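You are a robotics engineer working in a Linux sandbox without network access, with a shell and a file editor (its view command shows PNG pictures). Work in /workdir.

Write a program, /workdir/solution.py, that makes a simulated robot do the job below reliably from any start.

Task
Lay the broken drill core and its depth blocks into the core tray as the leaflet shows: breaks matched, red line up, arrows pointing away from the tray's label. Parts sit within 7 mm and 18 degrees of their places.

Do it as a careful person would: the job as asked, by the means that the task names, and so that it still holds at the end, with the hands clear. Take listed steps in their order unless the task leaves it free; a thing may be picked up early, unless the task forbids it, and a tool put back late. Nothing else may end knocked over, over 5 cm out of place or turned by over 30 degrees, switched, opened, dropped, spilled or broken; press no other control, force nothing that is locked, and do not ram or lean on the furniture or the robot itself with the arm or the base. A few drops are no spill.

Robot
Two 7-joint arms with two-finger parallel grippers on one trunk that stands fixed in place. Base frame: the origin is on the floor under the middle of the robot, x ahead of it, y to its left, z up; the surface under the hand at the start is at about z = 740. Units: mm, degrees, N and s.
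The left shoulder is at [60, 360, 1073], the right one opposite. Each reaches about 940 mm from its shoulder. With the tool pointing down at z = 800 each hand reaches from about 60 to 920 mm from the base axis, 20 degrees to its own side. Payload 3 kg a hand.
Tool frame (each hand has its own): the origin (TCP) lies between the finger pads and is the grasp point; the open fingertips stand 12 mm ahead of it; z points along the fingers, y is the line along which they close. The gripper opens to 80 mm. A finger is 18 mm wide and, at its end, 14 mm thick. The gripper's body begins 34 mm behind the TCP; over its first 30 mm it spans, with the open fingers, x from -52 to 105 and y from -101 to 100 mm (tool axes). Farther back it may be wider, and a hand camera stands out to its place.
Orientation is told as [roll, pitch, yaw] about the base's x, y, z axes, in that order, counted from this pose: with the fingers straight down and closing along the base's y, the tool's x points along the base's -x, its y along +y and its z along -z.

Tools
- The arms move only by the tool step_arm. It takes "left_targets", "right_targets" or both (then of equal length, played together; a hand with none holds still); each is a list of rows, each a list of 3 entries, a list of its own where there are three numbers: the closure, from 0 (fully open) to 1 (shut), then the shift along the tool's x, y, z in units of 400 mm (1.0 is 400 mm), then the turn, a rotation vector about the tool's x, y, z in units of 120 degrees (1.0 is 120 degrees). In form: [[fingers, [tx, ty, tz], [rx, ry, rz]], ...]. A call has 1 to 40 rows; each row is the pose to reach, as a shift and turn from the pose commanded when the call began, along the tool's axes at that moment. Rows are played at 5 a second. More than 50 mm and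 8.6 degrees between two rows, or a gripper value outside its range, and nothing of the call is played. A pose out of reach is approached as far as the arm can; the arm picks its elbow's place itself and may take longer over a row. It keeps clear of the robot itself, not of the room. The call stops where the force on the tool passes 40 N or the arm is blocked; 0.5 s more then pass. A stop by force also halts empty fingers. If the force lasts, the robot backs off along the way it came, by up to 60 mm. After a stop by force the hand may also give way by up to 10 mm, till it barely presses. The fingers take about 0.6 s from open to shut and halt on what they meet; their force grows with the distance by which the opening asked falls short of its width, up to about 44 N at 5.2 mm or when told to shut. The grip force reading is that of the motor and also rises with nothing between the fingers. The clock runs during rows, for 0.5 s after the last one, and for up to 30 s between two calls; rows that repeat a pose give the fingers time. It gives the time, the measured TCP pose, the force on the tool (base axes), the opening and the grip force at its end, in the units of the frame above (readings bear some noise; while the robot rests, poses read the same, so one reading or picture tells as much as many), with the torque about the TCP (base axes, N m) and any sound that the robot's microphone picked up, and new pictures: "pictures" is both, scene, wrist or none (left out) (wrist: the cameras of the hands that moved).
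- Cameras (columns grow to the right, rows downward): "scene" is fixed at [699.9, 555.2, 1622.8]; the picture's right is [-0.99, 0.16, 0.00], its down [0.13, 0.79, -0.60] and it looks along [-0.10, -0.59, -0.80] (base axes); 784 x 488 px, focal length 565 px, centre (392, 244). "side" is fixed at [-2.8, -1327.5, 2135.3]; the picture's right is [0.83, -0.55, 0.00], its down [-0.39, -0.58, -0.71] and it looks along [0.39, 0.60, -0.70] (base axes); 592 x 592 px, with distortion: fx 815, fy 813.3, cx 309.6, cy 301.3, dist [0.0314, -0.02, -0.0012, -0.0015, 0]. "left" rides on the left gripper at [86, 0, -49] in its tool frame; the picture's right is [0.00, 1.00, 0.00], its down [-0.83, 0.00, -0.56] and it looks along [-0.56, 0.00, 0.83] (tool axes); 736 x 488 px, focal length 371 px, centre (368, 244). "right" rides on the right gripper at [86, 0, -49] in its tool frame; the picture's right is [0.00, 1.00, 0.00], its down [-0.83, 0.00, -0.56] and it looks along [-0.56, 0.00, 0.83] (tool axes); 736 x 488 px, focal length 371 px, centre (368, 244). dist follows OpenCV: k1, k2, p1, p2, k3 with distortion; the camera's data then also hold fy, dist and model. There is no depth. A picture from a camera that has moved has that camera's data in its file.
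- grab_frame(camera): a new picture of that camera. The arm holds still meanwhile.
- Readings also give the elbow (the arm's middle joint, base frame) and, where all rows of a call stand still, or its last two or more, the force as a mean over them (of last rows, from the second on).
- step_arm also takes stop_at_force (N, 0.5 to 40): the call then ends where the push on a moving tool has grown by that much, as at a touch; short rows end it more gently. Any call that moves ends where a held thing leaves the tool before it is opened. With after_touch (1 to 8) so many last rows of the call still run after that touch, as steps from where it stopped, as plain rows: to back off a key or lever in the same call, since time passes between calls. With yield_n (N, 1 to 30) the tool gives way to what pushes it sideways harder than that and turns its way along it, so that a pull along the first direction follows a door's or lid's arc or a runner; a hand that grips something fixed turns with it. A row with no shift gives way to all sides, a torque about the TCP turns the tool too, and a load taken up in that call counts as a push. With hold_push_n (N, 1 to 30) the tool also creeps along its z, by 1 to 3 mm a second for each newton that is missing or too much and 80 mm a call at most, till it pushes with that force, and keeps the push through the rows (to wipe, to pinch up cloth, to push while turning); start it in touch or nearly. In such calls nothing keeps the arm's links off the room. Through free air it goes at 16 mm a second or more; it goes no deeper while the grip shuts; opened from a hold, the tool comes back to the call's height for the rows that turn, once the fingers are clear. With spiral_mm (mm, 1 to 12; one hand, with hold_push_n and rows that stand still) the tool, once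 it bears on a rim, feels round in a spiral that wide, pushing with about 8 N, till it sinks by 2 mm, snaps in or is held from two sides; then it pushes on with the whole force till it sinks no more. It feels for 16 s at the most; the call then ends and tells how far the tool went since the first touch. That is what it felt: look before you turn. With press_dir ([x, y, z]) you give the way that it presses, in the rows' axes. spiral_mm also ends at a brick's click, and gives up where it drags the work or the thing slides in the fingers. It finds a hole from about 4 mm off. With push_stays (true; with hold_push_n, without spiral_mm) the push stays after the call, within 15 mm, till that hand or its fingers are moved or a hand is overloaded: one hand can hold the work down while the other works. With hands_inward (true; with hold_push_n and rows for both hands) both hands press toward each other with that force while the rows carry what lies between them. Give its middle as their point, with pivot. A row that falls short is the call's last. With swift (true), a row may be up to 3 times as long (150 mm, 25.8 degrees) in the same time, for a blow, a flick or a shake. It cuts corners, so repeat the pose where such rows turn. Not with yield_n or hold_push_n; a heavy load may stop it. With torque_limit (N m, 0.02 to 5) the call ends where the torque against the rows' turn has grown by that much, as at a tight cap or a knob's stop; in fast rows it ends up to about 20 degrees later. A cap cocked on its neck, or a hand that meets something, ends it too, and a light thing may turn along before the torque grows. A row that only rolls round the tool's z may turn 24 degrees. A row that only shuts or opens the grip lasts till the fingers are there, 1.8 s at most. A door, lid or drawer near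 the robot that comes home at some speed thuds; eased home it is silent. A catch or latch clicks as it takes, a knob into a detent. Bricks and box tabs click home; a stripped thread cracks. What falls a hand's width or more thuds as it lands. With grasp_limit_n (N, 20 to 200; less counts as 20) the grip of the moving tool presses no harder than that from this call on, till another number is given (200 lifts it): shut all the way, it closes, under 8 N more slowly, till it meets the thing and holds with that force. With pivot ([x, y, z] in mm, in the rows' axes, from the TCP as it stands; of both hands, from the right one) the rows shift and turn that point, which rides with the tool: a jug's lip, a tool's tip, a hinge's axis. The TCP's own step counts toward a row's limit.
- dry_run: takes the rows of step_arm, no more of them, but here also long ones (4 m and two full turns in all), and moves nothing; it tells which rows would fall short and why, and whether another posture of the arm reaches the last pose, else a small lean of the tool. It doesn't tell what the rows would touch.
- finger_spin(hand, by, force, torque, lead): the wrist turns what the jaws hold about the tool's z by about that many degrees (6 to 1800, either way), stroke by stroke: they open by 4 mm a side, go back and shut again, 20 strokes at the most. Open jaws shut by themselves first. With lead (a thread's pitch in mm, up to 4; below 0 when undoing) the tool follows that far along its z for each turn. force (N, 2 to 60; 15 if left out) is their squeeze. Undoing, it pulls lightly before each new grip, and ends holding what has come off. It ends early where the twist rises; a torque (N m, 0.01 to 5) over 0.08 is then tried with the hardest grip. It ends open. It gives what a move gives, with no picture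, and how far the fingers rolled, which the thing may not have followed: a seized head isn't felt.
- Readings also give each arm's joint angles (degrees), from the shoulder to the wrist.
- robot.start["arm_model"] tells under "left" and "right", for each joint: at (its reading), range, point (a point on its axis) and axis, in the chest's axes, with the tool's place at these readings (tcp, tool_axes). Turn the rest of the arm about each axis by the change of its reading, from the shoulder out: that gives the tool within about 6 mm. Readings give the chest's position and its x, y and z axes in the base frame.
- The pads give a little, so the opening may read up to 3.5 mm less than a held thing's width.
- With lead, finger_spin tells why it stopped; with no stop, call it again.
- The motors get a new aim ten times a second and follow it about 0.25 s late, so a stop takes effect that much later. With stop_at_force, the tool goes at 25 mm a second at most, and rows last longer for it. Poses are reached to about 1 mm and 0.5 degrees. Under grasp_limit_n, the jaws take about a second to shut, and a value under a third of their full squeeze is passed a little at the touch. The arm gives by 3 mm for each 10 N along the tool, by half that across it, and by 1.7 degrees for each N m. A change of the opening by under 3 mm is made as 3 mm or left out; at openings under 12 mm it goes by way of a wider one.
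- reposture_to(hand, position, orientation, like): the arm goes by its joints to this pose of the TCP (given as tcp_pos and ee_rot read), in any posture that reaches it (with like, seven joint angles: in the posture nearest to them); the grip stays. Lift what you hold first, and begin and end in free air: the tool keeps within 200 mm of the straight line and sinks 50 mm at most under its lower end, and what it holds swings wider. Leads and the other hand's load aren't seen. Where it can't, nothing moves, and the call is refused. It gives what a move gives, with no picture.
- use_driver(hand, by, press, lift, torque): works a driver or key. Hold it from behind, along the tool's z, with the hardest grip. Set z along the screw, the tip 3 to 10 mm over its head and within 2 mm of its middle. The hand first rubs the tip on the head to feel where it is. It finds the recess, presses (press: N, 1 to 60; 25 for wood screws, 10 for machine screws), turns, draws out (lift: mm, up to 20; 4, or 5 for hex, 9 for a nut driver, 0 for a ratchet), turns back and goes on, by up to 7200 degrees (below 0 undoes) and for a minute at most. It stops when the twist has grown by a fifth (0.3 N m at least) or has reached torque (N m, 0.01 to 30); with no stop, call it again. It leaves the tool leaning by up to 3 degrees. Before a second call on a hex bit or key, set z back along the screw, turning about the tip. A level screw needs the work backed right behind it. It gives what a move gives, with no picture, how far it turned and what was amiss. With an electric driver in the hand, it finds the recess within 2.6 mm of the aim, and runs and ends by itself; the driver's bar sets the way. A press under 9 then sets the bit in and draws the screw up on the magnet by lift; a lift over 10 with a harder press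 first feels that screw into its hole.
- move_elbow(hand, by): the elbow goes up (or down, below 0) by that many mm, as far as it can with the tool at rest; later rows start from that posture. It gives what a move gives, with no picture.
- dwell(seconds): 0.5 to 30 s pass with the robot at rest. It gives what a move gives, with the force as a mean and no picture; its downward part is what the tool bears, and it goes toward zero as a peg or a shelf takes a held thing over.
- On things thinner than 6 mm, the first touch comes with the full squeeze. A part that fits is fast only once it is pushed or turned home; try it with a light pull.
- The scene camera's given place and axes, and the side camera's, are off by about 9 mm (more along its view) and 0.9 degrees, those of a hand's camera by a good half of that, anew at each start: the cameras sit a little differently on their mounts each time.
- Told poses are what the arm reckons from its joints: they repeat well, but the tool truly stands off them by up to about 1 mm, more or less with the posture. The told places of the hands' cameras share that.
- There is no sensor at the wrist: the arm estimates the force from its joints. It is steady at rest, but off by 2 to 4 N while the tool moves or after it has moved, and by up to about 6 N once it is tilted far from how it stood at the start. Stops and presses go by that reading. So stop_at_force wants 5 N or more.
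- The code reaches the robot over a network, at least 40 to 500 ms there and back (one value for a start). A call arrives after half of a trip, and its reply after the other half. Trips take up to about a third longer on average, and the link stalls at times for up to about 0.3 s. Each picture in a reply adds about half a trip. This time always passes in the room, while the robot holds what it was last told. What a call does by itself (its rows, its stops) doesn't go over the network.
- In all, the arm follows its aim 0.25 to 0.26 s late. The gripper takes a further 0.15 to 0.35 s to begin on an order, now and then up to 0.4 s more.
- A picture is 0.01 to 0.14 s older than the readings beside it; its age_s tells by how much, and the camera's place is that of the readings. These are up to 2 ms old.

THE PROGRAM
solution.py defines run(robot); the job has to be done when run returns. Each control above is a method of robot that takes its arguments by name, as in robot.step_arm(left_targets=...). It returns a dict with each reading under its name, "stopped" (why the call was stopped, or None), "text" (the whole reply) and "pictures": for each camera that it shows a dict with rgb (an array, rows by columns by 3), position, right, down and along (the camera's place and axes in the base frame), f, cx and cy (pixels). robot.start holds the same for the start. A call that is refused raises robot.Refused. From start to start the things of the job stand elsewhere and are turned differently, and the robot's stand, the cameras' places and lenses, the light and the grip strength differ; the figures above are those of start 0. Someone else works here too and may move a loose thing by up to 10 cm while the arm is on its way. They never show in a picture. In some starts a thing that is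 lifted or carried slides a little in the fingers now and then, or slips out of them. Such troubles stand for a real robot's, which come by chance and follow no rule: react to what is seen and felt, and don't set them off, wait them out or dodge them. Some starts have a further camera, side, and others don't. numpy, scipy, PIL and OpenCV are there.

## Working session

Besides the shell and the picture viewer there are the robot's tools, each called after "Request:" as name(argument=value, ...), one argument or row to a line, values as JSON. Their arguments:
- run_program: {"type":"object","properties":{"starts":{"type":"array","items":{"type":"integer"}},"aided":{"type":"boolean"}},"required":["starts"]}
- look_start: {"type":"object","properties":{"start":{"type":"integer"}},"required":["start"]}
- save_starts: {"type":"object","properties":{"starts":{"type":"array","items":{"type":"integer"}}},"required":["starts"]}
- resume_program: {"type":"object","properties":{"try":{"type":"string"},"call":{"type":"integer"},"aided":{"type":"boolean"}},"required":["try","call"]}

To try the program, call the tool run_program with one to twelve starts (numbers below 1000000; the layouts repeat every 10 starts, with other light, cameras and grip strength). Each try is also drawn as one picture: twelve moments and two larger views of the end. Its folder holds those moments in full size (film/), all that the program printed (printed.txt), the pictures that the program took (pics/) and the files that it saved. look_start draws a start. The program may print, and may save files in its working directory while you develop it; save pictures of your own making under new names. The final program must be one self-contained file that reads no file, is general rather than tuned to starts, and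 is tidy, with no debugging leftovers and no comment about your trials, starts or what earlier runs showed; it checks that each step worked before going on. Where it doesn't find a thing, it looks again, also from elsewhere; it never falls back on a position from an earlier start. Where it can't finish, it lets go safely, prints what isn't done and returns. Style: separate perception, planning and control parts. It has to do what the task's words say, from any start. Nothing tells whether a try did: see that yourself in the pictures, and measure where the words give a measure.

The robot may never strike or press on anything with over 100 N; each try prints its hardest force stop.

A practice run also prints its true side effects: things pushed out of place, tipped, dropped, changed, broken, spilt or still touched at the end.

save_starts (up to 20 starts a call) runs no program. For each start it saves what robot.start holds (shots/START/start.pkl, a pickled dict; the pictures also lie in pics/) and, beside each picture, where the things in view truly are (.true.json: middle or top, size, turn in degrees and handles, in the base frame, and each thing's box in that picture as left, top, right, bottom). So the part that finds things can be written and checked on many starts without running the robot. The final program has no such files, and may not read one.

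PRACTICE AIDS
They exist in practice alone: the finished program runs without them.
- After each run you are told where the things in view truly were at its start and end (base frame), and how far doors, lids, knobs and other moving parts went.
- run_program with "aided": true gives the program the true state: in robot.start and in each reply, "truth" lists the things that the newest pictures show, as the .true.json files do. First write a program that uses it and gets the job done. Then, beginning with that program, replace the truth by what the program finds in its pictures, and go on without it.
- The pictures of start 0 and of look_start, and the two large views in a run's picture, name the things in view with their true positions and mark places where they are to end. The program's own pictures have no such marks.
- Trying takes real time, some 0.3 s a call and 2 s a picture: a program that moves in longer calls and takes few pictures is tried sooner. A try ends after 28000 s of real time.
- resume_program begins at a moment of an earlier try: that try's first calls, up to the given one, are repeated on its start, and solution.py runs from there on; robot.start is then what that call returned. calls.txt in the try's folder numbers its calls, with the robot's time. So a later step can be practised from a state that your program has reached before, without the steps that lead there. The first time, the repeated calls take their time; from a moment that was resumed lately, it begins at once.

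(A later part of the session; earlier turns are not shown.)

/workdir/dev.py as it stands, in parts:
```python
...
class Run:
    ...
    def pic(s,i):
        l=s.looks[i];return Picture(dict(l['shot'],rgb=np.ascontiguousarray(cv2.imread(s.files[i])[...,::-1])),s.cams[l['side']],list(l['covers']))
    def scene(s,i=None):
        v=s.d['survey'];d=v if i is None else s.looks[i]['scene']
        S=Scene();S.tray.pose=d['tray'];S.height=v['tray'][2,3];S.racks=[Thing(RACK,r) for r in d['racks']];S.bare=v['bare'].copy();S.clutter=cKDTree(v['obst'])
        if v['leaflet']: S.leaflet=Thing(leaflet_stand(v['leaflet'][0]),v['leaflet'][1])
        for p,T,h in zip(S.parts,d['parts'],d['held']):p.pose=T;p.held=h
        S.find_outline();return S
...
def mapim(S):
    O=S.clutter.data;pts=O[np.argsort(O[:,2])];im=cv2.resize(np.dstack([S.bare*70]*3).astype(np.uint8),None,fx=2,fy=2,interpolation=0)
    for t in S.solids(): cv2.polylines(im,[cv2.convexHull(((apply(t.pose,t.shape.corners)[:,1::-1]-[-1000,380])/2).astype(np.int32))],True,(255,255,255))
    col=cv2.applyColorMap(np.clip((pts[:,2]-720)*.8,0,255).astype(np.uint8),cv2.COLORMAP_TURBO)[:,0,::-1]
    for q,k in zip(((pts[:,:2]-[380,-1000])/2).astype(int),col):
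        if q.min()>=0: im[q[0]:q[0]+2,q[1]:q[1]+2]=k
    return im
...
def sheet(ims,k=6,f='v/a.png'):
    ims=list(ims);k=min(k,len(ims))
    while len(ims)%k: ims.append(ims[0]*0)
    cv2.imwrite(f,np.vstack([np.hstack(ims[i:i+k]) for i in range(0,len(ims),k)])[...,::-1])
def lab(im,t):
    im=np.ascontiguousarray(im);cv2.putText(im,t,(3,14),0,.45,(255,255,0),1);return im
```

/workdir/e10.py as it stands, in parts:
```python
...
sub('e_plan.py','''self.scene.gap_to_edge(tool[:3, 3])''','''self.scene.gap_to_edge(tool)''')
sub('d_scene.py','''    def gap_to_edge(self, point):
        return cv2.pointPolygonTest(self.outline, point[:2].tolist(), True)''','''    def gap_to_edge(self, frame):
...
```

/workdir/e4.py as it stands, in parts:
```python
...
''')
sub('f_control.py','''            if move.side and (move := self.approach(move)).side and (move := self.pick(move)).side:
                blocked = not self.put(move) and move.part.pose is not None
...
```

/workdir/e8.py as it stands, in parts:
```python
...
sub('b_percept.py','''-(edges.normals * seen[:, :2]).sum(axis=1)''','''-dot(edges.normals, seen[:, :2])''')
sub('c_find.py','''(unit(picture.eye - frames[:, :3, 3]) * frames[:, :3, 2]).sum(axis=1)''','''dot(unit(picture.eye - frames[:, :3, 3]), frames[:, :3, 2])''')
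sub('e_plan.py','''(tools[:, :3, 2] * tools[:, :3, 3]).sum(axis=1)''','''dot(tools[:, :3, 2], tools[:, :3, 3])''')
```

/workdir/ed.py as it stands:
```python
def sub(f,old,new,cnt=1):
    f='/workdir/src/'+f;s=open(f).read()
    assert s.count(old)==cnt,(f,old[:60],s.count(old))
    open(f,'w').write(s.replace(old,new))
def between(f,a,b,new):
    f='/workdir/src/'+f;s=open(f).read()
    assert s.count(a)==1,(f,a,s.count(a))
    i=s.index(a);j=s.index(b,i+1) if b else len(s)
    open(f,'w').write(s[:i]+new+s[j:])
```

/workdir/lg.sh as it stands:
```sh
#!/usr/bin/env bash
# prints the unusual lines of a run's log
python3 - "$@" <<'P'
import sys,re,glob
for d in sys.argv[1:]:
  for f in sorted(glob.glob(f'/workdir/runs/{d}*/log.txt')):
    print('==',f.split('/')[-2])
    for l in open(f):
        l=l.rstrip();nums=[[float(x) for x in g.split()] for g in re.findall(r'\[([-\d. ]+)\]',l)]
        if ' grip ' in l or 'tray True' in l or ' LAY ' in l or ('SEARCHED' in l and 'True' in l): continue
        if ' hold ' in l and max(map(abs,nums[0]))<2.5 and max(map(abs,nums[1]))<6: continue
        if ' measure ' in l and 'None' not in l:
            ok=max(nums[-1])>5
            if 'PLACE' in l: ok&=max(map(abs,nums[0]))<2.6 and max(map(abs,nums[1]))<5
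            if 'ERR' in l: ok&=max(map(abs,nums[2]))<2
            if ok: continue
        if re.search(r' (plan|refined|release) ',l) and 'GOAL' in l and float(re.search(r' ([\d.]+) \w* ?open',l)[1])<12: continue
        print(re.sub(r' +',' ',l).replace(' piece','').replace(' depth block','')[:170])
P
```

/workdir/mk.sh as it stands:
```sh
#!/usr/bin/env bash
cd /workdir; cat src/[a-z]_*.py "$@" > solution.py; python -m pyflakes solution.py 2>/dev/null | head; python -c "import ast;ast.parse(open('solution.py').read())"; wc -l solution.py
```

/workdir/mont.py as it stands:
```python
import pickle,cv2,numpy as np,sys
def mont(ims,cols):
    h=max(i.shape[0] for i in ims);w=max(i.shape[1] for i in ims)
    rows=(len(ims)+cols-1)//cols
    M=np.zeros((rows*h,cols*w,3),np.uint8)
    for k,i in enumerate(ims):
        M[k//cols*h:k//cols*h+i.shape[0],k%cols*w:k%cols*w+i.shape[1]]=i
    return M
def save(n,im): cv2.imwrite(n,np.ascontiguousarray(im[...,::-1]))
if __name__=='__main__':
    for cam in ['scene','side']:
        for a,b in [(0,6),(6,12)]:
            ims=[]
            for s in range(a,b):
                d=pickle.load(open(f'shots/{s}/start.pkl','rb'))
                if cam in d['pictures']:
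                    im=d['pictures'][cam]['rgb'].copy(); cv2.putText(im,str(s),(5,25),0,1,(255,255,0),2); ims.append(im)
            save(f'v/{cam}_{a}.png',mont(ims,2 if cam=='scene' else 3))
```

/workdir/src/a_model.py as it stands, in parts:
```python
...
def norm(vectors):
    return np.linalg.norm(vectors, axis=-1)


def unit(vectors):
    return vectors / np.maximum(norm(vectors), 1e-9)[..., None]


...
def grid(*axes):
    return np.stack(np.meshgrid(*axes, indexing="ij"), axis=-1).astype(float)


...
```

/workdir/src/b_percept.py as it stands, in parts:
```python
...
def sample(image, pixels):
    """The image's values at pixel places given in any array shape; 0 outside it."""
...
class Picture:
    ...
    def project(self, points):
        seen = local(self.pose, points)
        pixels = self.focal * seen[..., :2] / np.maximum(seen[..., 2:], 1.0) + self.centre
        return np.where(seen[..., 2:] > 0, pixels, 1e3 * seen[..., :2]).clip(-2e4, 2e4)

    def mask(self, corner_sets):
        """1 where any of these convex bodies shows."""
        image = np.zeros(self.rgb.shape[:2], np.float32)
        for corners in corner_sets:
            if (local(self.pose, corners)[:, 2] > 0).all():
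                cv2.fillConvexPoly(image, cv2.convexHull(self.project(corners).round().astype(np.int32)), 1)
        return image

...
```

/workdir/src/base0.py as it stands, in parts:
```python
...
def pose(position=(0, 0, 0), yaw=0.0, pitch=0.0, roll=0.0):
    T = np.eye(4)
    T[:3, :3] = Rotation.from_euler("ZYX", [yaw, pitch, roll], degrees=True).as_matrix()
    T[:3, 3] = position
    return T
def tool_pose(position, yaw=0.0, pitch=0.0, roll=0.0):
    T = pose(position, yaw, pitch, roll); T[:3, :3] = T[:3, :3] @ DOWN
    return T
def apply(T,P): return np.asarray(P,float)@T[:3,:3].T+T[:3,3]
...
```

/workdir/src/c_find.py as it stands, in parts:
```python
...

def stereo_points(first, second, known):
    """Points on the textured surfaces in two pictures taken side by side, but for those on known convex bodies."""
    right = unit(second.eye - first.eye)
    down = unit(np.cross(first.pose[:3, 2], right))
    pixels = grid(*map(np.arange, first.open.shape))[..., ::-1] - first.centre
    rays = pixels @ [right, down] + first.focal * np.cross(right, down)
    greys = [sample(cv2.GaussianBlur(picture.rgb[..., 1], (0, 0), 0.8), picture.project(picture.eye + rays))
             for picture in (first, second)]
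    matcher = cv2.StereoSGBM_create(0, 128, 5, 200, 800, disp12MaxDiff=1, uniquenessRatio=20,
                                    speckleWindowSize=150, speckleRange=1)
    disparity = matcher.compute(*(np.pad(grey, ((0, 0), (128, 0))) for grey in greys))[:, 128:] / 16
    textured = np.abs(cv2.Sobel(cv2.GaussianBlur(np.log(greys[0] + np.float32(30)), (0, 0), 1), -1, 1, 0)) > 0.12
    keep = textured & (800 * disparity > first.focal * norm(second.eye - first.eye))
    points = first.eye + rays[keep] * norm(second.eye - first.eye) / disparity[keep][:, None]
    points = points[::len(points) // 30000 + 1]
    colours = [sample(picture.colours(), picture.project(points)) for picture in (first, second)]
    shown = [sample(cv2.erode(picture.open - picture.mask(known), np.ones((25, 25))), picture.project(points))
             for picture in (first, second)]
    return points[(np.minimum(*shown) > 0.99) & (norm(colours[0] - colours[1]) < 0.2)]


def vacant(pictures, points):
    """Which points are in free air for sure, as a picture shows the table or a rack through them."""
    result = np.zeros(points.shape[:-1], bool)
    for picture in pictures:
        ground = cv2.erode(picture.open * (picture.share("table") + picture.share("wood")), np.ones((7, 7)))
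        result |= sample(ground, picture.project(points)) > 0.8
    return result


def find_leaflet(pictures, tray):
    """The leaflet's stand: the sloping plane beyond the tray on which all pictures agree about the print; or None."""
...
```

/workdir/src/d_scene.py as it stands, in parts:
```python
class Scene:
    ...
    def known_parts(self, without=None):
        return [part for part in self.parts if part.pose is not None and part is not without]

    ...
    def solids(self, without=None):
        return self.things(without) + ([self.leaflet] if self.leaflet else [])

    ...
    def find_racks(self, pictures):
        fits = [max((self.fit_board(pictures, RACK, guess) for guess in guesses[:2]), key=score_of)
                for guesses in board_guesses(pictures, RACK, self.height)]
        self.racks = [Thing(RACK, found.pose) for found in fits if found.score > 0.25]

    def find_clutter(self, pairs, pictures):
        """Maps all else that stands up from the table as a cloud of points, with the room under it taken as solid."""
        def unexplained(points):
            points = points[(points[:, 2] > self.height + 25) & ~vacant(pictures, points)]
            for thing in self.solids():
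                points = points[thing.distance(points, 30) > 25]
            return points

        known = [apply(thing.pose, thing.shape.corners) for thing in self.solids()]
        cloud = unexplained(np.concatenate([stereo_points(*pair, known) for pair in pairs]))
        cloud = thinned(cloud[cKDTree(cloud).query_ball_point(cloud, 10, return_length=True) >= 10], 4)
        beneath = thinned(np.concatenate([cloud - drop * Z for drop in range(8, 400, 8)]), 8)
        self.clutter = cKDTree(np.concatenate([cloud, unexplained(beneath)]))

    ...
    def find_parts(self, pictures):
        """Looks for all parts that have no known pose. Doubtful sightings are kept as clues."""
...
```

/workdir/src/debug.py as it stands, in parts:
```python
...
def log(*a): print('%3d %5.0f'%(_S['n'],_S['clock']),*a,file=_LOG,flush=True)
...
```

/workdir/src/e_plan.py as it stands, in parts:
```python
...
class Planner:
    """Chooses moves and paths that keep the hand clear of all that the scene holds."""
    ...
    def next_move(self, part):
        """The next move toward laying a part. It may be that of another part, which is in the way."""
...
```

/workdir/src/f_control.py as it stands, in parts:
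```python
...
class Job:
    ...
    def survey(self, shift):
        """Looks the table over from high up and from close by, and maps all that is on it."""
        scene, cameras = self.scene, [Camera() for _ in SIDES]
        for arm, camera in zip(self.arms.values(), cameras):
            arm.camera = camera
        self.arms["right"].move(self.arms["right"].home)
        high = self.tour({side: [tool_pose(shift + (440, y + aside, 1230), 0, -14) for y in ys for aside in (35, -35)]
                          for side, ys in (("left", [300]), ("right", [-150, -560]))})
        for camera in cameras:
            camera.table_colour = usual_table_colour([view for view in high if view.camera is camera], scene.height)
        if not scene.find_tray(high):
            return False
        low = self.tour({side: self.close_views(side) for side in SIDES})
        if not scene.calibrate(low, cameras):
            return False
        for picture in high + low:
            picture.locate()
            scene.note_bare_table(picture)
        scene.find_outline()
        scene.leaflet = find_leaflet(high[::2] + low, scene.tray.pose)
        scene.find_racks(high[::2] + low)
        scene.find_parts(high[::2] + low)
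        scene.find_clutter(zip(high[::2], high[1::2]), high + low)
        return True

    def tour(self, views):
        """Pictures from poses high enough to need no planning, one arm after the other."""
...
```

```bash
cd /workdir && cat > t45.py <<'E'
from dev import *
R=Run('022_start54');S=R.scene();O=S.clutter.data;print(len(O),O[:,2].max(),(O[:,2]>1060).sum())
a,b,c=R.pic(4),R.pic(5),R.pic(len(R.looks)-1)
known=[apply(t.pose,t.shape.corners) for t in S.solids()]
pts=stereo_points(a,b,known);g=pts[pts[:,2]>1030];print(len(pts),len(g))
G=np.array([[500,-582,1105],[594,-591,1224.]])
ims=[]
for p in(a,c,b):
    im=np.clip(p.rgb*1.2,0,255).astype(np.uint8)
    for u in p.project(g).round().astype(int): cv2.circle(im,tuple(u),1,(255,0,0),-1)
    for u in p.project(G).round().astype(int): cv2.circle(im,tuple(u),8,(0,255,0),1)
    ims.append(im)
sheet(ims,2)
E
python t45.py
```

```text
5307 1108.0 48
3767 137
```

View /workdir/v/a.png

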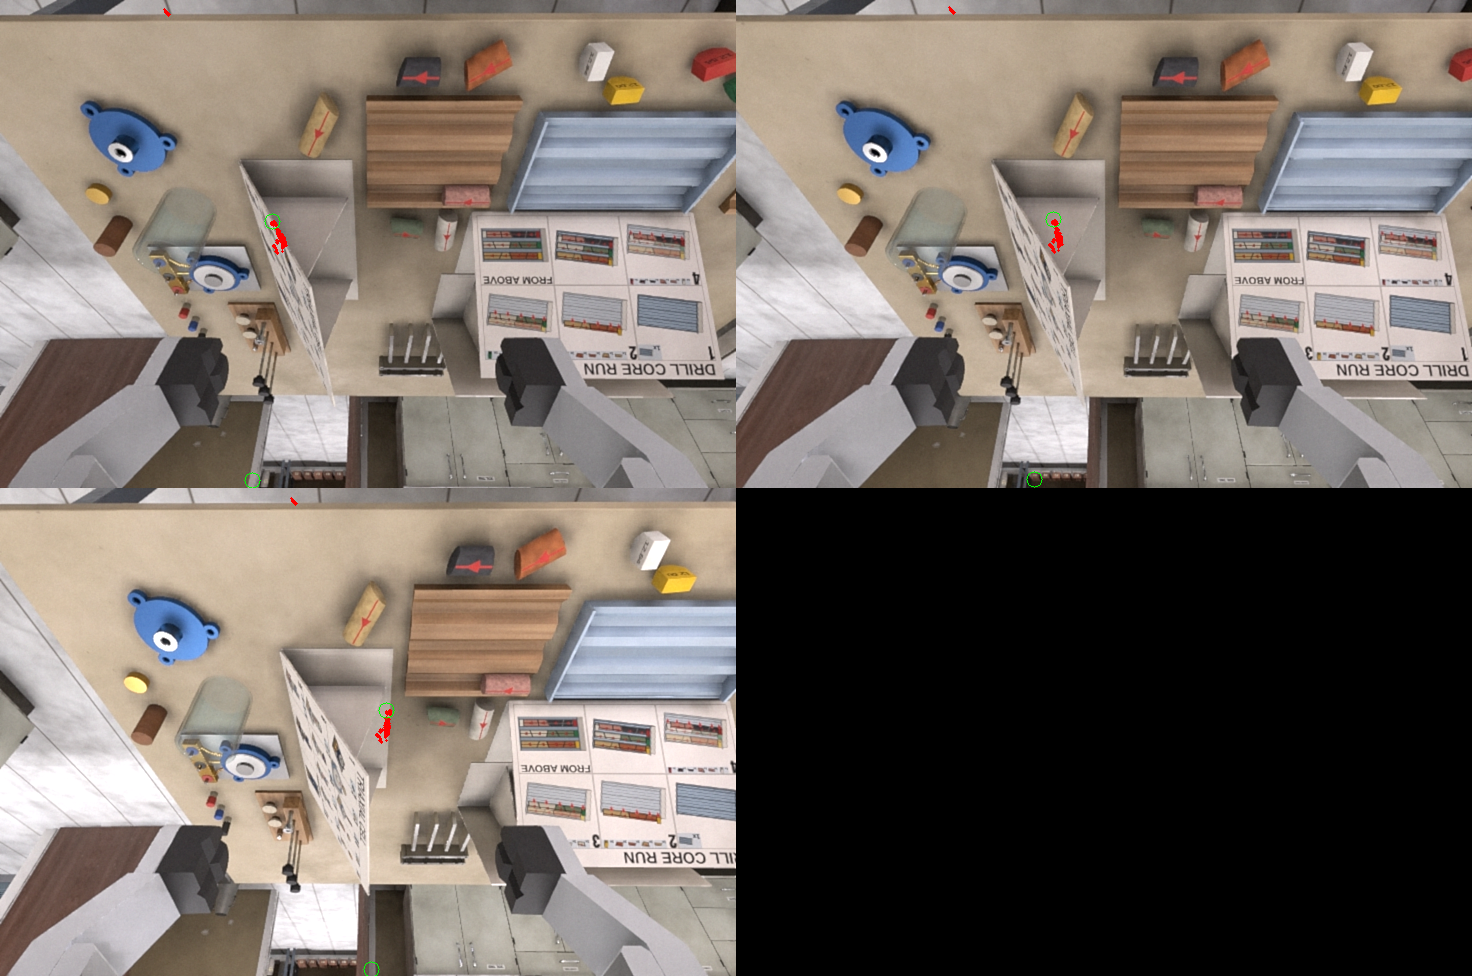

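```bash
cd /workdir && python - <<'E'
from ed import *
between('c_find.py','def stereo_points(','def vacant(','''def textured(grey):
    return np.abs(cv2.Sobel(cv2.GaussianBlur(np.log(grey + np.float32(30)), (0, 0), 1), -1, 1, 0)) > 0.12


def stereo_points(pictures, known):
    """Points on the textured surfaces in three pictures taken side by side, but for those on known convex bodies.

    The outer pictures are matched with each other, and the middle one has to bear each match out.
    """
    first, middle, last = pictures
    right, base = unit(last.eye - first.eye), norm(last.eye - first.eye)
    down = unit(np.cross(first.pose[:3, 2], right))
    pixels = grid(*map(np.arange, first.open.shape))[..., ::-1] - first.centre
    rays = pixels @ [right, down] + first.focal * np.cross(right, down)
    greys = [sample(cv2.GaussianBlur(picture.rgb[..., 1], (0, 0), 0.8), picture.project(picture.eye + rays))
             for picture in (first, last)]
    matcher = cv2.StereoSGBM_create(0, 96, 5, 200, 800, disp12MaxDiff=1, uniquenessRatio=20,
                                    speckleWindowSize=150, speckleRange=1)
    disparity = matcher.compute(*(np.pad(grey, ((0, 0), (96, 0))) for grey in greys))[:, 96:] / 16
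    matched = textured(greys[0]) & (800 * disparity > first.focal * base)
    points = first.eye + rays[matched] * base / disparity[matched][:, None]
    points = points[::len(points) // 30000 + 1]
    keep = sample(cv2.dilate(np.float32(textured(middle.rgb[..., 1])), np.ones((3, 3))), middle.project(points)) > 0.5
    for picture in pictures:
        keep &= sample(cv2.erode(picture.open - picture.mask(known), np.ones((25, 25))), picture.project(points)) > 0.99
    colours = [sample(picture.colours(), picture.project(points)) for picture in (first, last)]
    return points[keep & (norm(colours[0] - colours[1]) < 0.2)]


''')
sub('d_scene.py','def find_clutter(self, pairs, pictures):','def find_clutter(self, triples, pictures):')
sub('d_scene.py','[stereo_points(*pair, known) for pair in pairs]','[stereo_points(triple, known) for triple in triples]')
E
cat > t46.py <<'E'
from dev import *
ims=[]
for d in sorted(glob.glob('runs/022_*')):
    R=Run(d);S=R.scene();n=len(R.looks);P=[R.pic(i) for i in range(n)]
    ims.append(lab(mapim(S)[::-1,::-1],d[5:]));O=S.clutter.data
    S.find_clutter([(P[2*i],P[n-3+i],P[2*i+1]) for i in range(3)],P)
    N=S.clutter.data;print(d,len(O),O[:,2].max(),len(N),N[:,2].max(),'old not in new',np.percentile(S.clutter.query(O)[0],[90,99,100]))
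    ims.append(mapim(S)[::-1,::-1])
sheet(ims,2)
E
python t46.py
```

```text
runs/022_start25 7446 1016.0 7451 1016.0 old not in new [ 4.    8.94 40.2 ]
runs/022_start36 5281 1004.0 5223 1004.0 old not in new [ 4.  8. 12.]
runs/022_start41 5070 1004.0 5250 1008.0 old not in new [ 4.   29.12 71.55]
runs/022_start52 7159 1008.0 7067 1008.0 old not in new [ 0.    8.   12.65]
runs/022_start54 5307 1108.0 5187 1008.0 old not in new [  4.   293.39 330.04]
```

View /workdir/v/a.png

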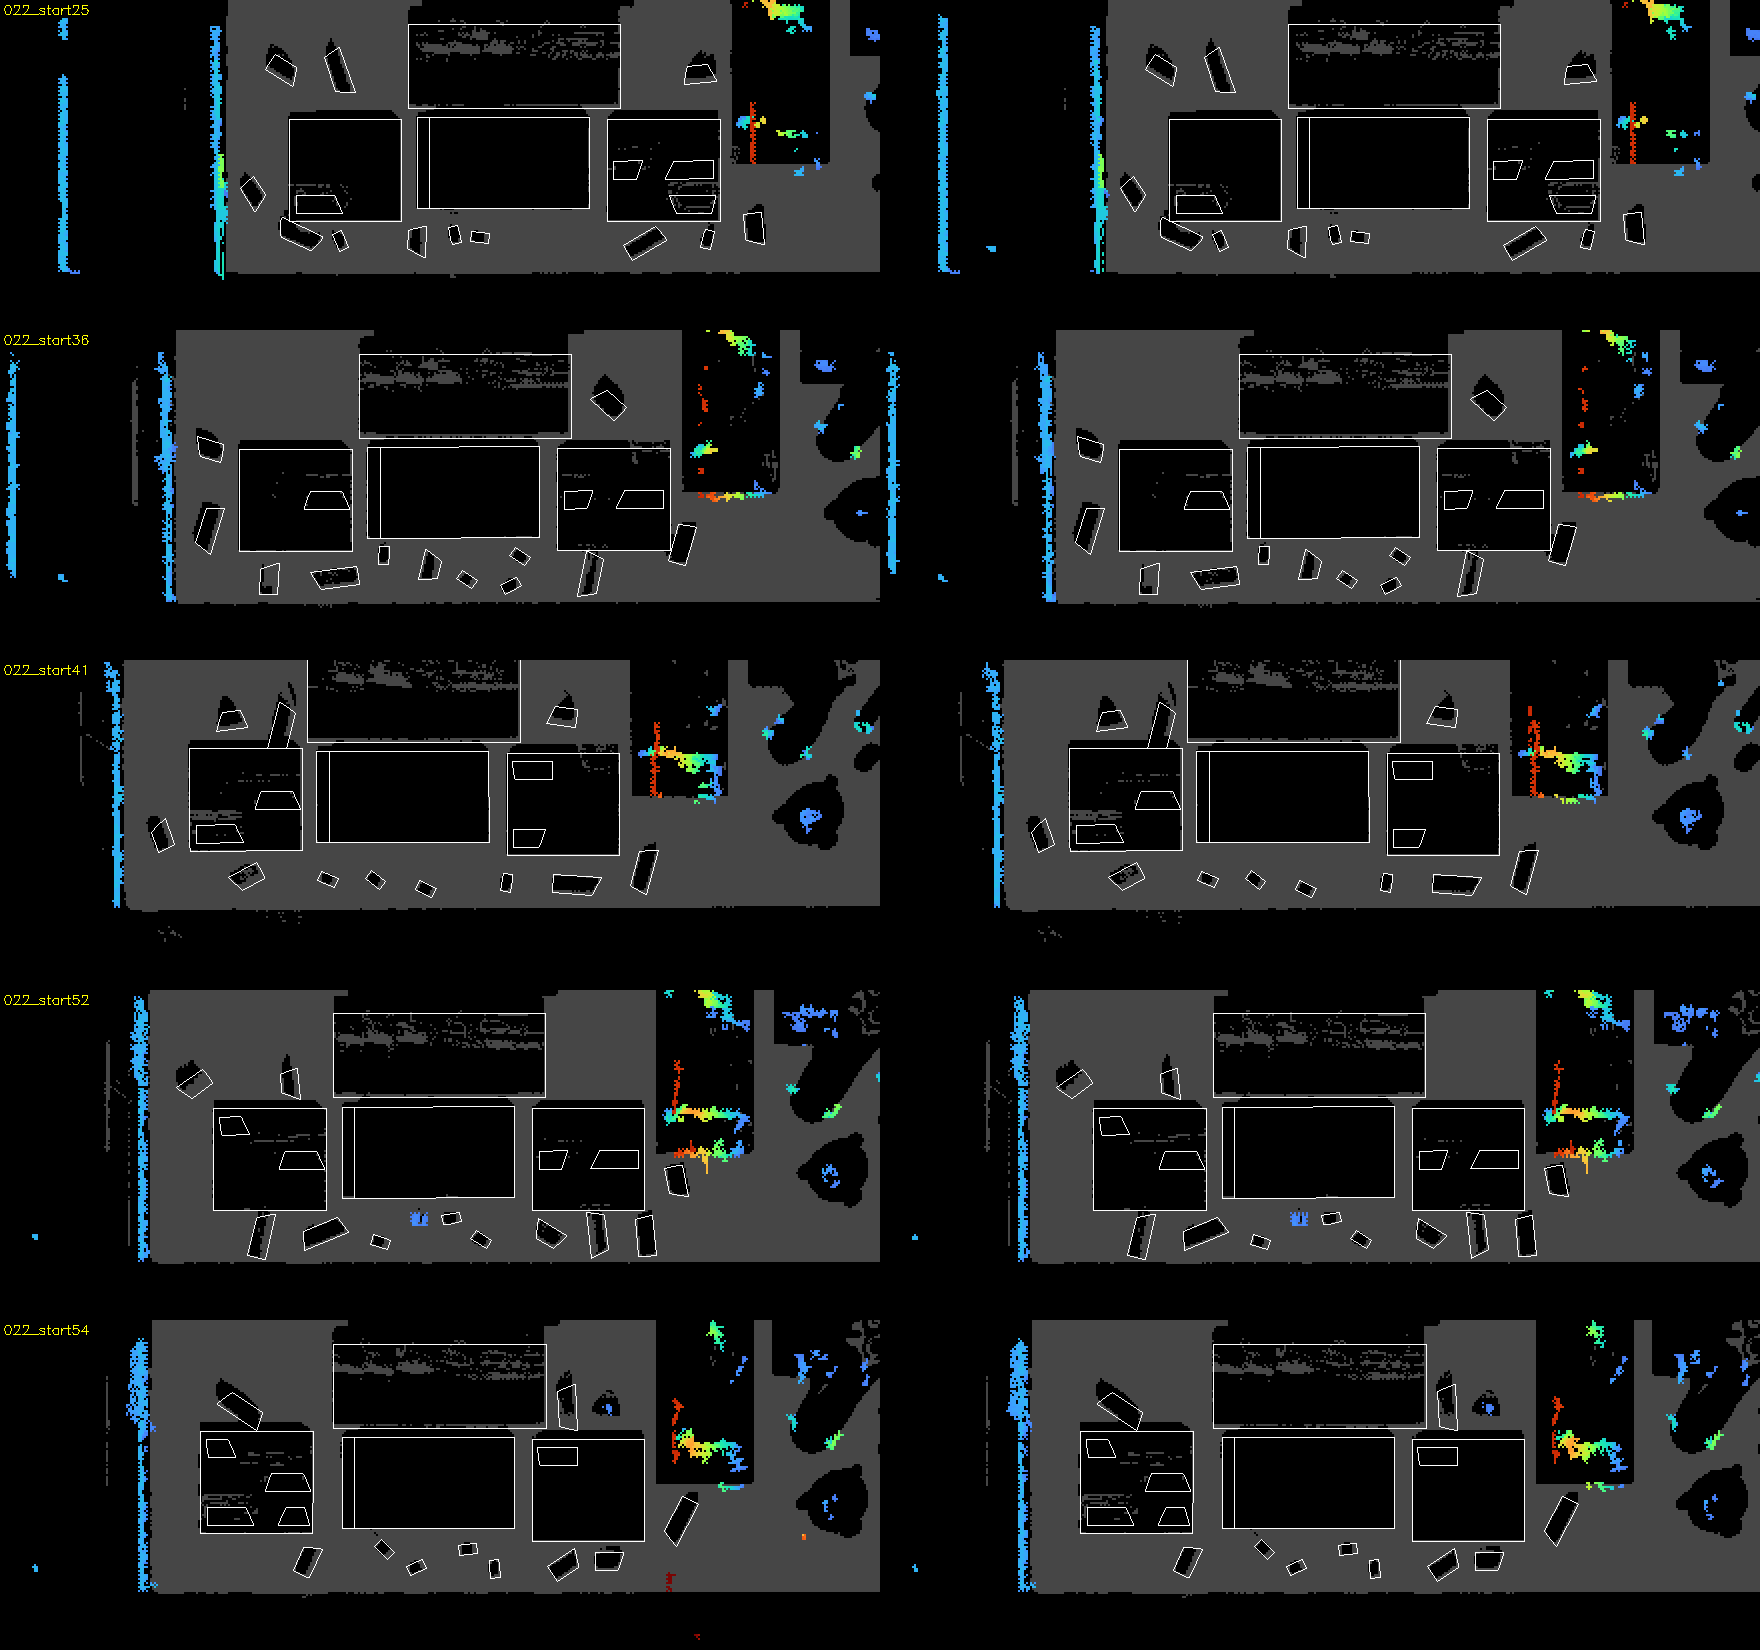

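```bash
cd /workdir && cat > t46.py <<'E'
from dev import *
ims=[]
def z(S): return cv2.resize(mapim(S)[::-1,::-1][:290,560:880],None,fx=1.1,fy=1.1,interpolation=0)
rows=[[],[],[]]
for d in sorted(glob.glob('runs/022_*')):
    R=Run(d);S=R.scene();n=len(R.looks);P=[R.pic(i) for i in range(n)]
    T=[(P[2*i],P[n-3+i],P[2*i+1]) for i in range(3)]
    for k,tr in enumerate([T,T+[(b,a,c) for a,b,c in T],T+[(b,a,c) for a,b,c in T]+[(a,c,b) for a,b,c in T]]):
        S.find_clutter(tr,P);N=S.clutter.data;print(d,k,len(N),N[:,2].max())
        rows[k].append(lab(z(S),d[5:]))
        if k==2: ims.append(mapim(S)[::-1,::-1])
sheet(sum(rows,[]),5);sheet(ims,2,'v/b.png')
E
python t46.py
```

```text
runs/022_start25 0 7451 1016.0
runs/022_start25 1 12981 1016.0
runs/022_start25 2 19444 1032.0
runs/022_start36 0 5223 1004.0
runs/022_start36 1 10829 1008.0
runs/022_start36 2 15240 1012.0
runs/022_start41 0 5250 1008.0
runs/022_start41 1 12694 1012.0
runs/022_start41 2 19342 1012.0
runs/022_start52 0 7067 1008.0
runs/022_start52 1 14099 1008.0
runs/022_start52 2 21384 1008.0
runs/022_start54 0 5187 1008.0
runs/022_start54 1 9938 1008.0
runs/022_start54 2 15510 1008.0
```

View /workdir/v/a.png

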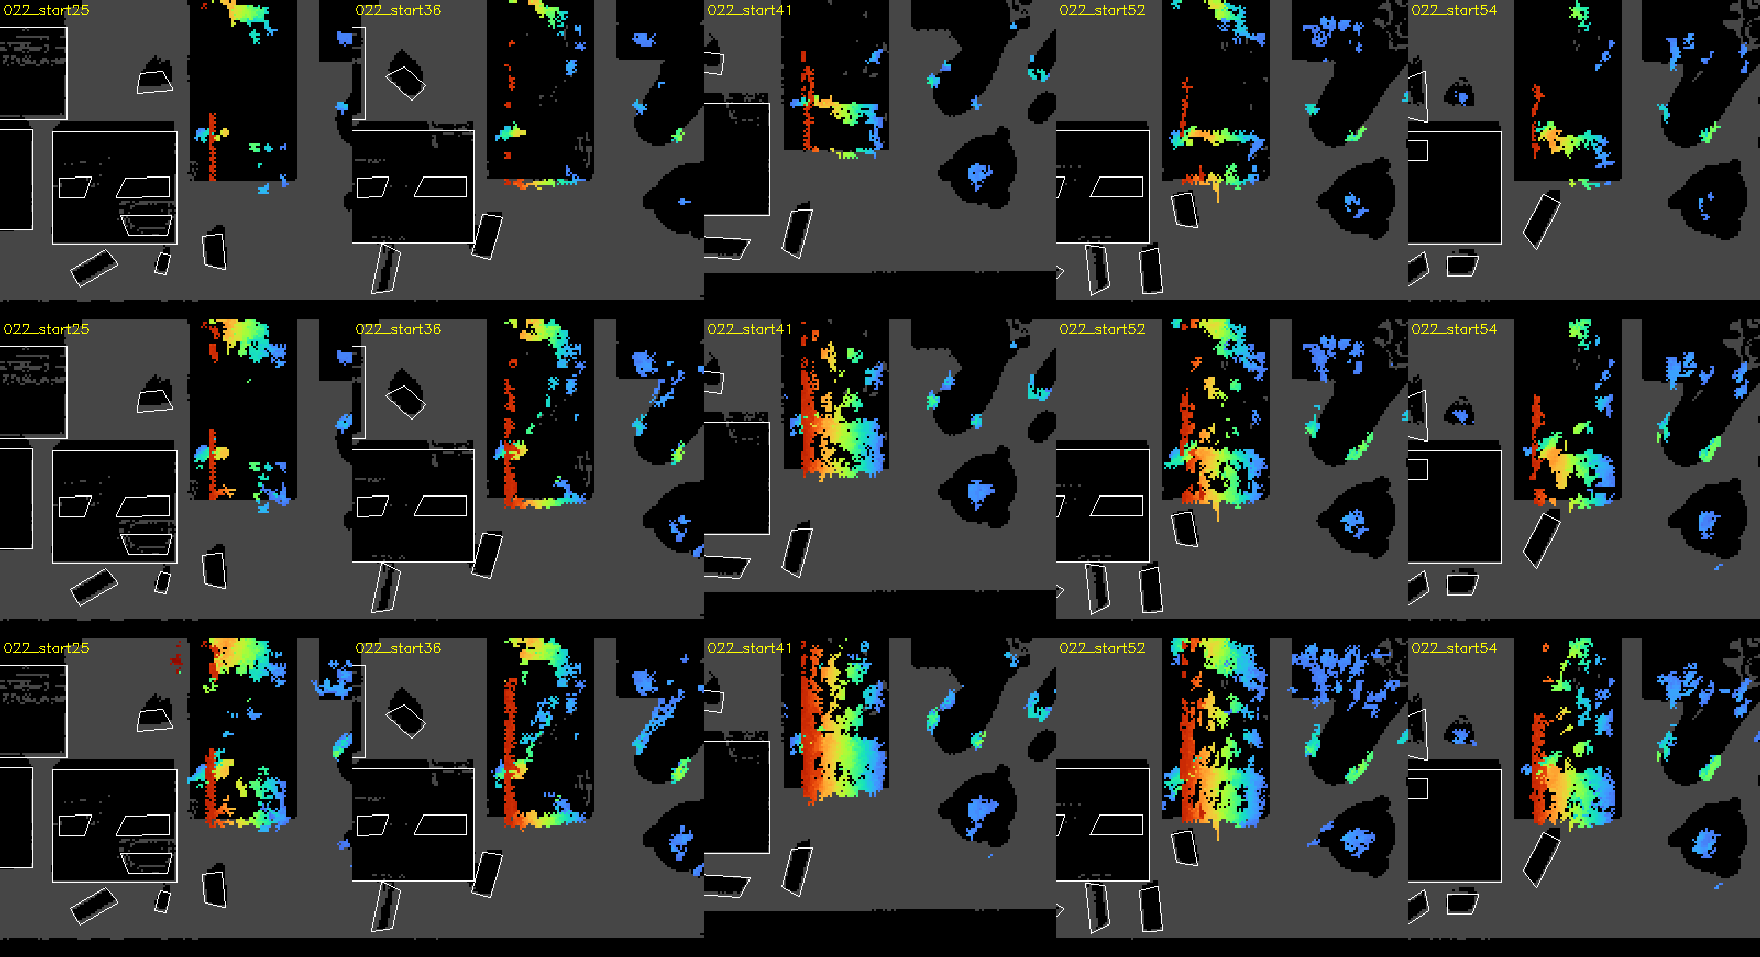

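```bash
cd /workdir && python - <<'E'
from ed import *
sub('c_find.py','''def stereo_points(pictures, known):
    """Points on the textured surfaces in three pictures taken side by side, but for those on known convex bodies.

    The outer pictures are matched with each other, and the middle one has to bear each match out.
    """
    first, middle, last = pictures
    right, base = unit(last.eye - first.eye), norm(last.eye - first.eye)
''','''def stereo_points(first, second, third, known):
    """Points on the textured surfaces in pictures taken side by side, but for those on known convex bodies.

    The first two pictures are matched with each other, and the third has to bear each match out.
    """
    right, base = unit(second.eye - first.eye), norm(second.eye - first.eye)
''')
sub('c_find.py','''             for picture in (first, last)]
    matcher''','''             for picture in (first, second)]
    matcher''')
sub('c_find.py','''np.float32(textured(middle.rgb[..., 1])), np.ones((3, 3))), middle.project(points)) > 0.5
    for picture in pictures:''','''np.float32(textured(third.rgb[..., 1])), np.ones((3, 3))), third.project(points)) > 0.5
    for picture in (first, second, third):''')
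sub('c_find.py','for picture in (first, last)]','for picture in (first, second)]')
sub('d_scene.py','''        cloud = unexplained(np.concatenate([stereo_points(triple, known) for triple in triples]))''',
'''        cloud = unexplained(np.concatenate([stereo_points(first, last, other, known) for *pair, last in triples
                                            for first, other in itertools.permutations(pair)]))''')
sub('f_control.py','''        high = self.tour({side: [tool_pose(shift + (440, y + aside, 1230), 0, -14) for y in ys for aside in (35, -35)]
                          for side, ys in (("left", [300]), ("right", [-150, -560]))})''',
'''        high = self.tour({side: [tool_pose(shift + (440, y + step, 1230), 0, -14) for y in ys for step in (35, 8, -35)]
                          for side, ys in (("left", [300]), ("right", [-150, -560]))})''')
sub('f_control.py','''        scene.leaflet = find_leaflet(high[::2] + low, scene.tray.pose)
        scene.find_racks(high[::2] + low)
        scene.find_parts(high[::2] + low)
        scene.find_clutter(zip(high[::2], high[1::2]), high + low)''','''        scene.leaflet = find_leaflet(high[::3] + low, scene.tray.pose)
        scene.find_racks(high[::3] + low)
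        scene.find_parts(high[::3] + low)
        scene.find_clutter(zip(high[::3], high[1::3], high[2::3]), high + low)''')
E
cat > t46.py <<'E'
from dev import *
for d in sorted(glob.glob('runs/022_*')):
    R=Run(d);S=R.scene();n=len(R.looks);P=[R.pic(i) for i in range(n)]
    T=[(P[2*i],P[n-3+i],P[2*i+1]) for i in range(3)]
    ps=[p for p in S.known_parts() if S.clutter.query(p.pose[:3,3])[0]<170]
    def costs():
        out=[]
        for p in ps:
            t=time.time();m=Planner(S).next_move(p);out.append((m.cost,time.time()-t,m.part and m.part.name))
        return out
    a=costs();S.find_clutter(T,P);b=costs()
    print(d,len(S.clutter.data))
    for p,x,y in zip(ps,a,b): print('  ',p.name,p.pose[:2,3],'%.1f (%.1fs) -> %.1f (%.1fs)'%(x[:2]+y[:2]),'' if y[2]==p.name else y[2])
E
python t46.py
```

```text
runs/022_start25 12981
   short laterite piece [ 584.31 -747.33] 3.7 (0.2s) -> 3.7 (0.1s) 
   long sandstone piece [ 699.94 -623.29] 6.9 (0.5s) -> 6.9 (0.2s) 
   short marl piece [ 890.81 -637.79] 16.5 (1.2s) -> 16.5 (0.9s) 
   long limestone piece [ 631.75 -626.34] 1.5 (0.3s) -> 1.5 (0.0s) 
   short limestone piece [900.77 194.92] 21.1 (0.7s) -> 21.1 (0.5s) 
   long basalt piece [568.52 161.31] 15.3 (0.3s) -> 15.3 (0.1s) 
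   short granite piece [654.17 252.66] 21.4 (4.4s) -> 13.5 (3.4s) 
runs/022_start36 10829
   long laterite piece [643.2  341.24] 22.0 (4.2s) -> 22.0 (4.1s) 
   long sandstone piece [ 700.39 -524.28] 7.6 (0.5s) -> 7.6 (0.2s) 
   short granite piece [800.15 338.91] 16.5 (1.1s) -> 16.8 (0.9s) 
   long granite piece [ 610.91 -604.62] 2.4 (0.3s) -> 2.4 (0.1s) 
runs/022_start41 12694
   long limestone piece [ 619.18 -527.21] 0.6 (0.3s) -> 0.6 (0.1s) 
   short basalt piece [ 926.27 -367.51] 14.9 (1.1s) -> 14.9 (0.9s) 
   short granite piece [685.99 435.3 ] 8.9 (0.4s) -> 10.9 (0.4s) 
runs/022_start52 14099
   yellow depth block [ 582.88 -143.06] 1.6 (0.1s) -> 1.6 (0.1s) 
   short laterite piece [ 658.04 -592.23] 14.9 (0.5s) -> 14.9 (0.4s) 
   long sandstone piece [ 700.23 -473.44] 7.6 (0.4s) -> 7.6 (0.2s) 
   green depth block [535.58  -0.6 ] 0.0 (0.1s) -> 0.0 (0.1s) 
   short limestone piece [850.69 367.86] 18.9 (3.7s) -> 18.9 (3.6s) 
   red depth block [ 540.72 -202.37] 0.4 (0.1s) -> 0.4 (0.1s) 
runs/022_start54 9938
   long sandstone piece [ 640.83 -600.88] inf (3.4s) -> 6.5 (0.3s) 
   long marl piece [647.48 303.23] 1.5 (0.2s) -> 1.5 (0.0s) 
   long limestone piece [ 863.68 -375.02] 5.9 (0.3s) -> 5.9 (0.1s) 
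   short granite piece [783.01 320.78] 1.9 (0.2s) -> 1.9 (0.0s) 
   long granite piece [ 767.71 -356.03] 2.8 (0.3s) -> 2.8 (0.1s) 
```

```bash
cd /workdir && python - <<'E'
from ed import *
sub('d_scene.py','''        cloud = unexplained(np.concatenate([stereo_points(first, last, other, known) for *pair, last in triples
                                            for first, other in itertools.permutations(pair)]))''',
'''        cloud = unexplained(np.concatenate([stereo_points(*order, known) for first, middle, last in triples
                                            for order in ((first, last, middle), (middle, last, first))]))''')
E
./lg.sh 021_start50 021_start51 021_start52 021_start53 | grep -v INSPECT
```

```text
== 021_start50
 54 87 survey True [ 715. -260.2 739.8][-90. -0.1 0.1] 2 racks, leaflet [ 0.8 108.8 -0.1] missing [] 508s
 94 206 plan short sandstone left 20.4 squar open 44 lift 0.0 REST [544. -20. 757.8][ 0. -0. 0.] 5.8s
166 363 plan short marl right 16.1 squar open 44 lift 3.5 GOAL 0.9s
169 370 refined short marl right 15.9 squar open 44 lift 3.5 GOAL 0.1s
234 515 ! stopped in row 5 (right hand): the held thing left the tool; the commanded pose is now the []
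237 521 FOUND short basalt [ 707.7 -487.9 765.8][-91.4 -0. -0.2]
270 587 plan short granite left 20.8 squar open 44 lift 0.0 REST [ 556. -240. 757.8][180. -0. 0.] 1.5s
347 758 END real 1254s cpu 238s 292 MB worst seen [1.7 1.4] true tilt -1
== 021_start51
 50 86 survey True [765.3 -59.7 741.2][-90. -0. 0.] 2 racks, leaflet [ -0. 108.8 -0.1] missing [] 483s
 62 143 plan short laterite right 20.5 squar open 44 lift 0.0 REST [ 604. -168. 759.2][180. -0. 0.] 5.1s
 93 216 plan long laterite left 25.9 squar open 44 lift 0.0 REST [604. -84. 759.2][180. -0. 0.] 3.5s
126 289 plan short sandstone left 26.8 squar open 44 lift 1.4 REST [ 604. -168. 759.2][ 0. -0. 0.] 2.7s
134 309 refined short sandstone left 8.0 squar open 44 lift 0.0 REST [ 604. -168. 759.2][ 0. -0. 0.] 0.0s
257 582 plan short basalt right 10.1 skew_ open 74 lift 0.0 REST [600. -76. 759.2][ 0. -0. 0.] 1.5s
356 805 END real 1248s cpu 216s 296 MB worst seen [1.5 4.4] true tilt -1
== 021_start52
 51 84 survey True [ 714.9 -109.2 739.6][-90. 0.1 0. ] 2 racks, leaflet [ -0. 109.8 -0. ] missing ['white'] 484s
 57 125 FOUND white [585.1 -82.9 759.6][80. -0. -0.]
 66 155 ! stopped in row 5 (left hand): the held thing left the tool; the commanded pose is now the []
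 67 156 short left [ 607.2 -121.9 842. ] yaw -70 tilt 5 lean -0 aim [773. 33.2 841.1] yaw -0 tilt 5 lean 0
 73 168 FOUND yellow [ 562.2 -144.6 749.4][ 71.6 90. -111.2]
 73 168 plan yellow left 78.5 squar open 44 lift 0.0 REST [ 540. -132. 749.6][ 0. 90. 0.] 4.2s
 92 211 plan yellow left 22.4 squar open 44 lift 0.0 REST [ 532. -124. 761.5][-0. 15. -0.] 2.0s
132 302 ! stopped in row 12 (right hand): the held thing left the tool; the commanded pose is now th []
133 303 short right [ 735.3 -127.3 825.4] yaw 77 tilt 19 lean -7 aim [771.2 -18.5 827.2] yaw 93 tilt 22 lean -9
136 308 FOUND short laterite [ 722.6 -146.2 771. ][-146.4 24.6 78. ]
136 308 plan short laterite left 49.7 squar open 44 lift 0.0 REST [ 536. -132. 757.6][90. -0. 36.] 5.9s
153 351 plan short laterite left 21.0 squar open 44 lift 0.0 REST [ 536. -132. 757.6][45. -0. 0.] 5.8s
203 457 plan short sandstone left 19.7 squar open 44 lift 0.0 REST [ 536. -132. 757.6][180. -0. 0.] 6.7s
336 744 plan short limestone left 17.0 squar open 44 lift 0.0 REST [552. 68. 757.6][ 0. -0. 0.] 4.5s
366 815 hold [-0.2 0. -4.5][-0.2 -1.2 0.5]
487 1079 ! stopped in row 3 (right hand): the held thing left the tool; the commanded pose is now the []
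488 1081 short right [585.4 -84. 820.8] yaw 80 tilt 0 lean 0 aim [ 656.8 -251.1 825.3] yaw 90 tilt 0 lean -0
491 1085 FOUND white [543.3 -75.2 759.6][80.1 0. -0. ]
493 1090 plan white right 20.2 squar open 28 lift 0.0 REST [ 552. -200. 760.8][ 0. -0. -15.] 0.6s
531 1176 END real 1690s cpu 287s 291 MB worst seen [2.2 4.5] true tilt -1
== 021_start53
 50 92 survey True [ 765.5 -159.8 740.2][-89.9 0. 0.1] 2 racks, leaflet [ 0.2 108.8 -0.1] missing ['short marl'] 461s
 53 127 FOUND short marl [ 818.8 -541. 766.2][-89.8 0. 0.1]
 60 147 hold [ 0.1 -1.2 -7. ][-0.2 0.1 -0.9]
 64 155 plan short laterite right 37.1 squar open 44 lift 0.0 REST [592. 48. 758.2][-135. -0. 0.] 2.8s
 67 165 refined short laterite right 16.0 squar open 44 lift 0.0 REST [592. 48. 758.2][-135. -0. 0.] 0.0s
 91 222 plan long laterite left 20.1 squar open 44 lift 0.0 REST [592. 48. 758.2][180. -0. 0.] 5.9s
142 346 ! stopped in row 5 (right hand): the held thing left the tool; the commanded pose is now the []
143 348 short right [ 770.7 -453.3 830.2] yaw -90 tilt 1 lean 1 aim [ 823. -268.4 827.4] yaw -90 tilt 5 lean 5
146 353 FOUND long sandstone [ 750.8 -485.4 766.1][-89.7 0. 36.2]
146 353 plan long sandstone right 30.0 squar open 44 lift 0.0 REST [592. 40. 758.2][-90. -0. 18.] 4.0s
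326 780 plan short granite left 26.4 squar open 44 lift 0.0 REST [ 604. -188. 758.2][ 0. -0. 0.] 1.2s
332 797 refined short granite left 11.2 squar open 44 lift 0.0 REST [ 604. -188. 758.2][ 0. -0. 0.] 0.0s
406 974 END real 1417s cpu 242s 291 MB worst seen [1.6 3.8] true tilt -1
```

```bash
cd /workdir && ./mk.sh src/debug.py
```

```text
1958 solution.py
```

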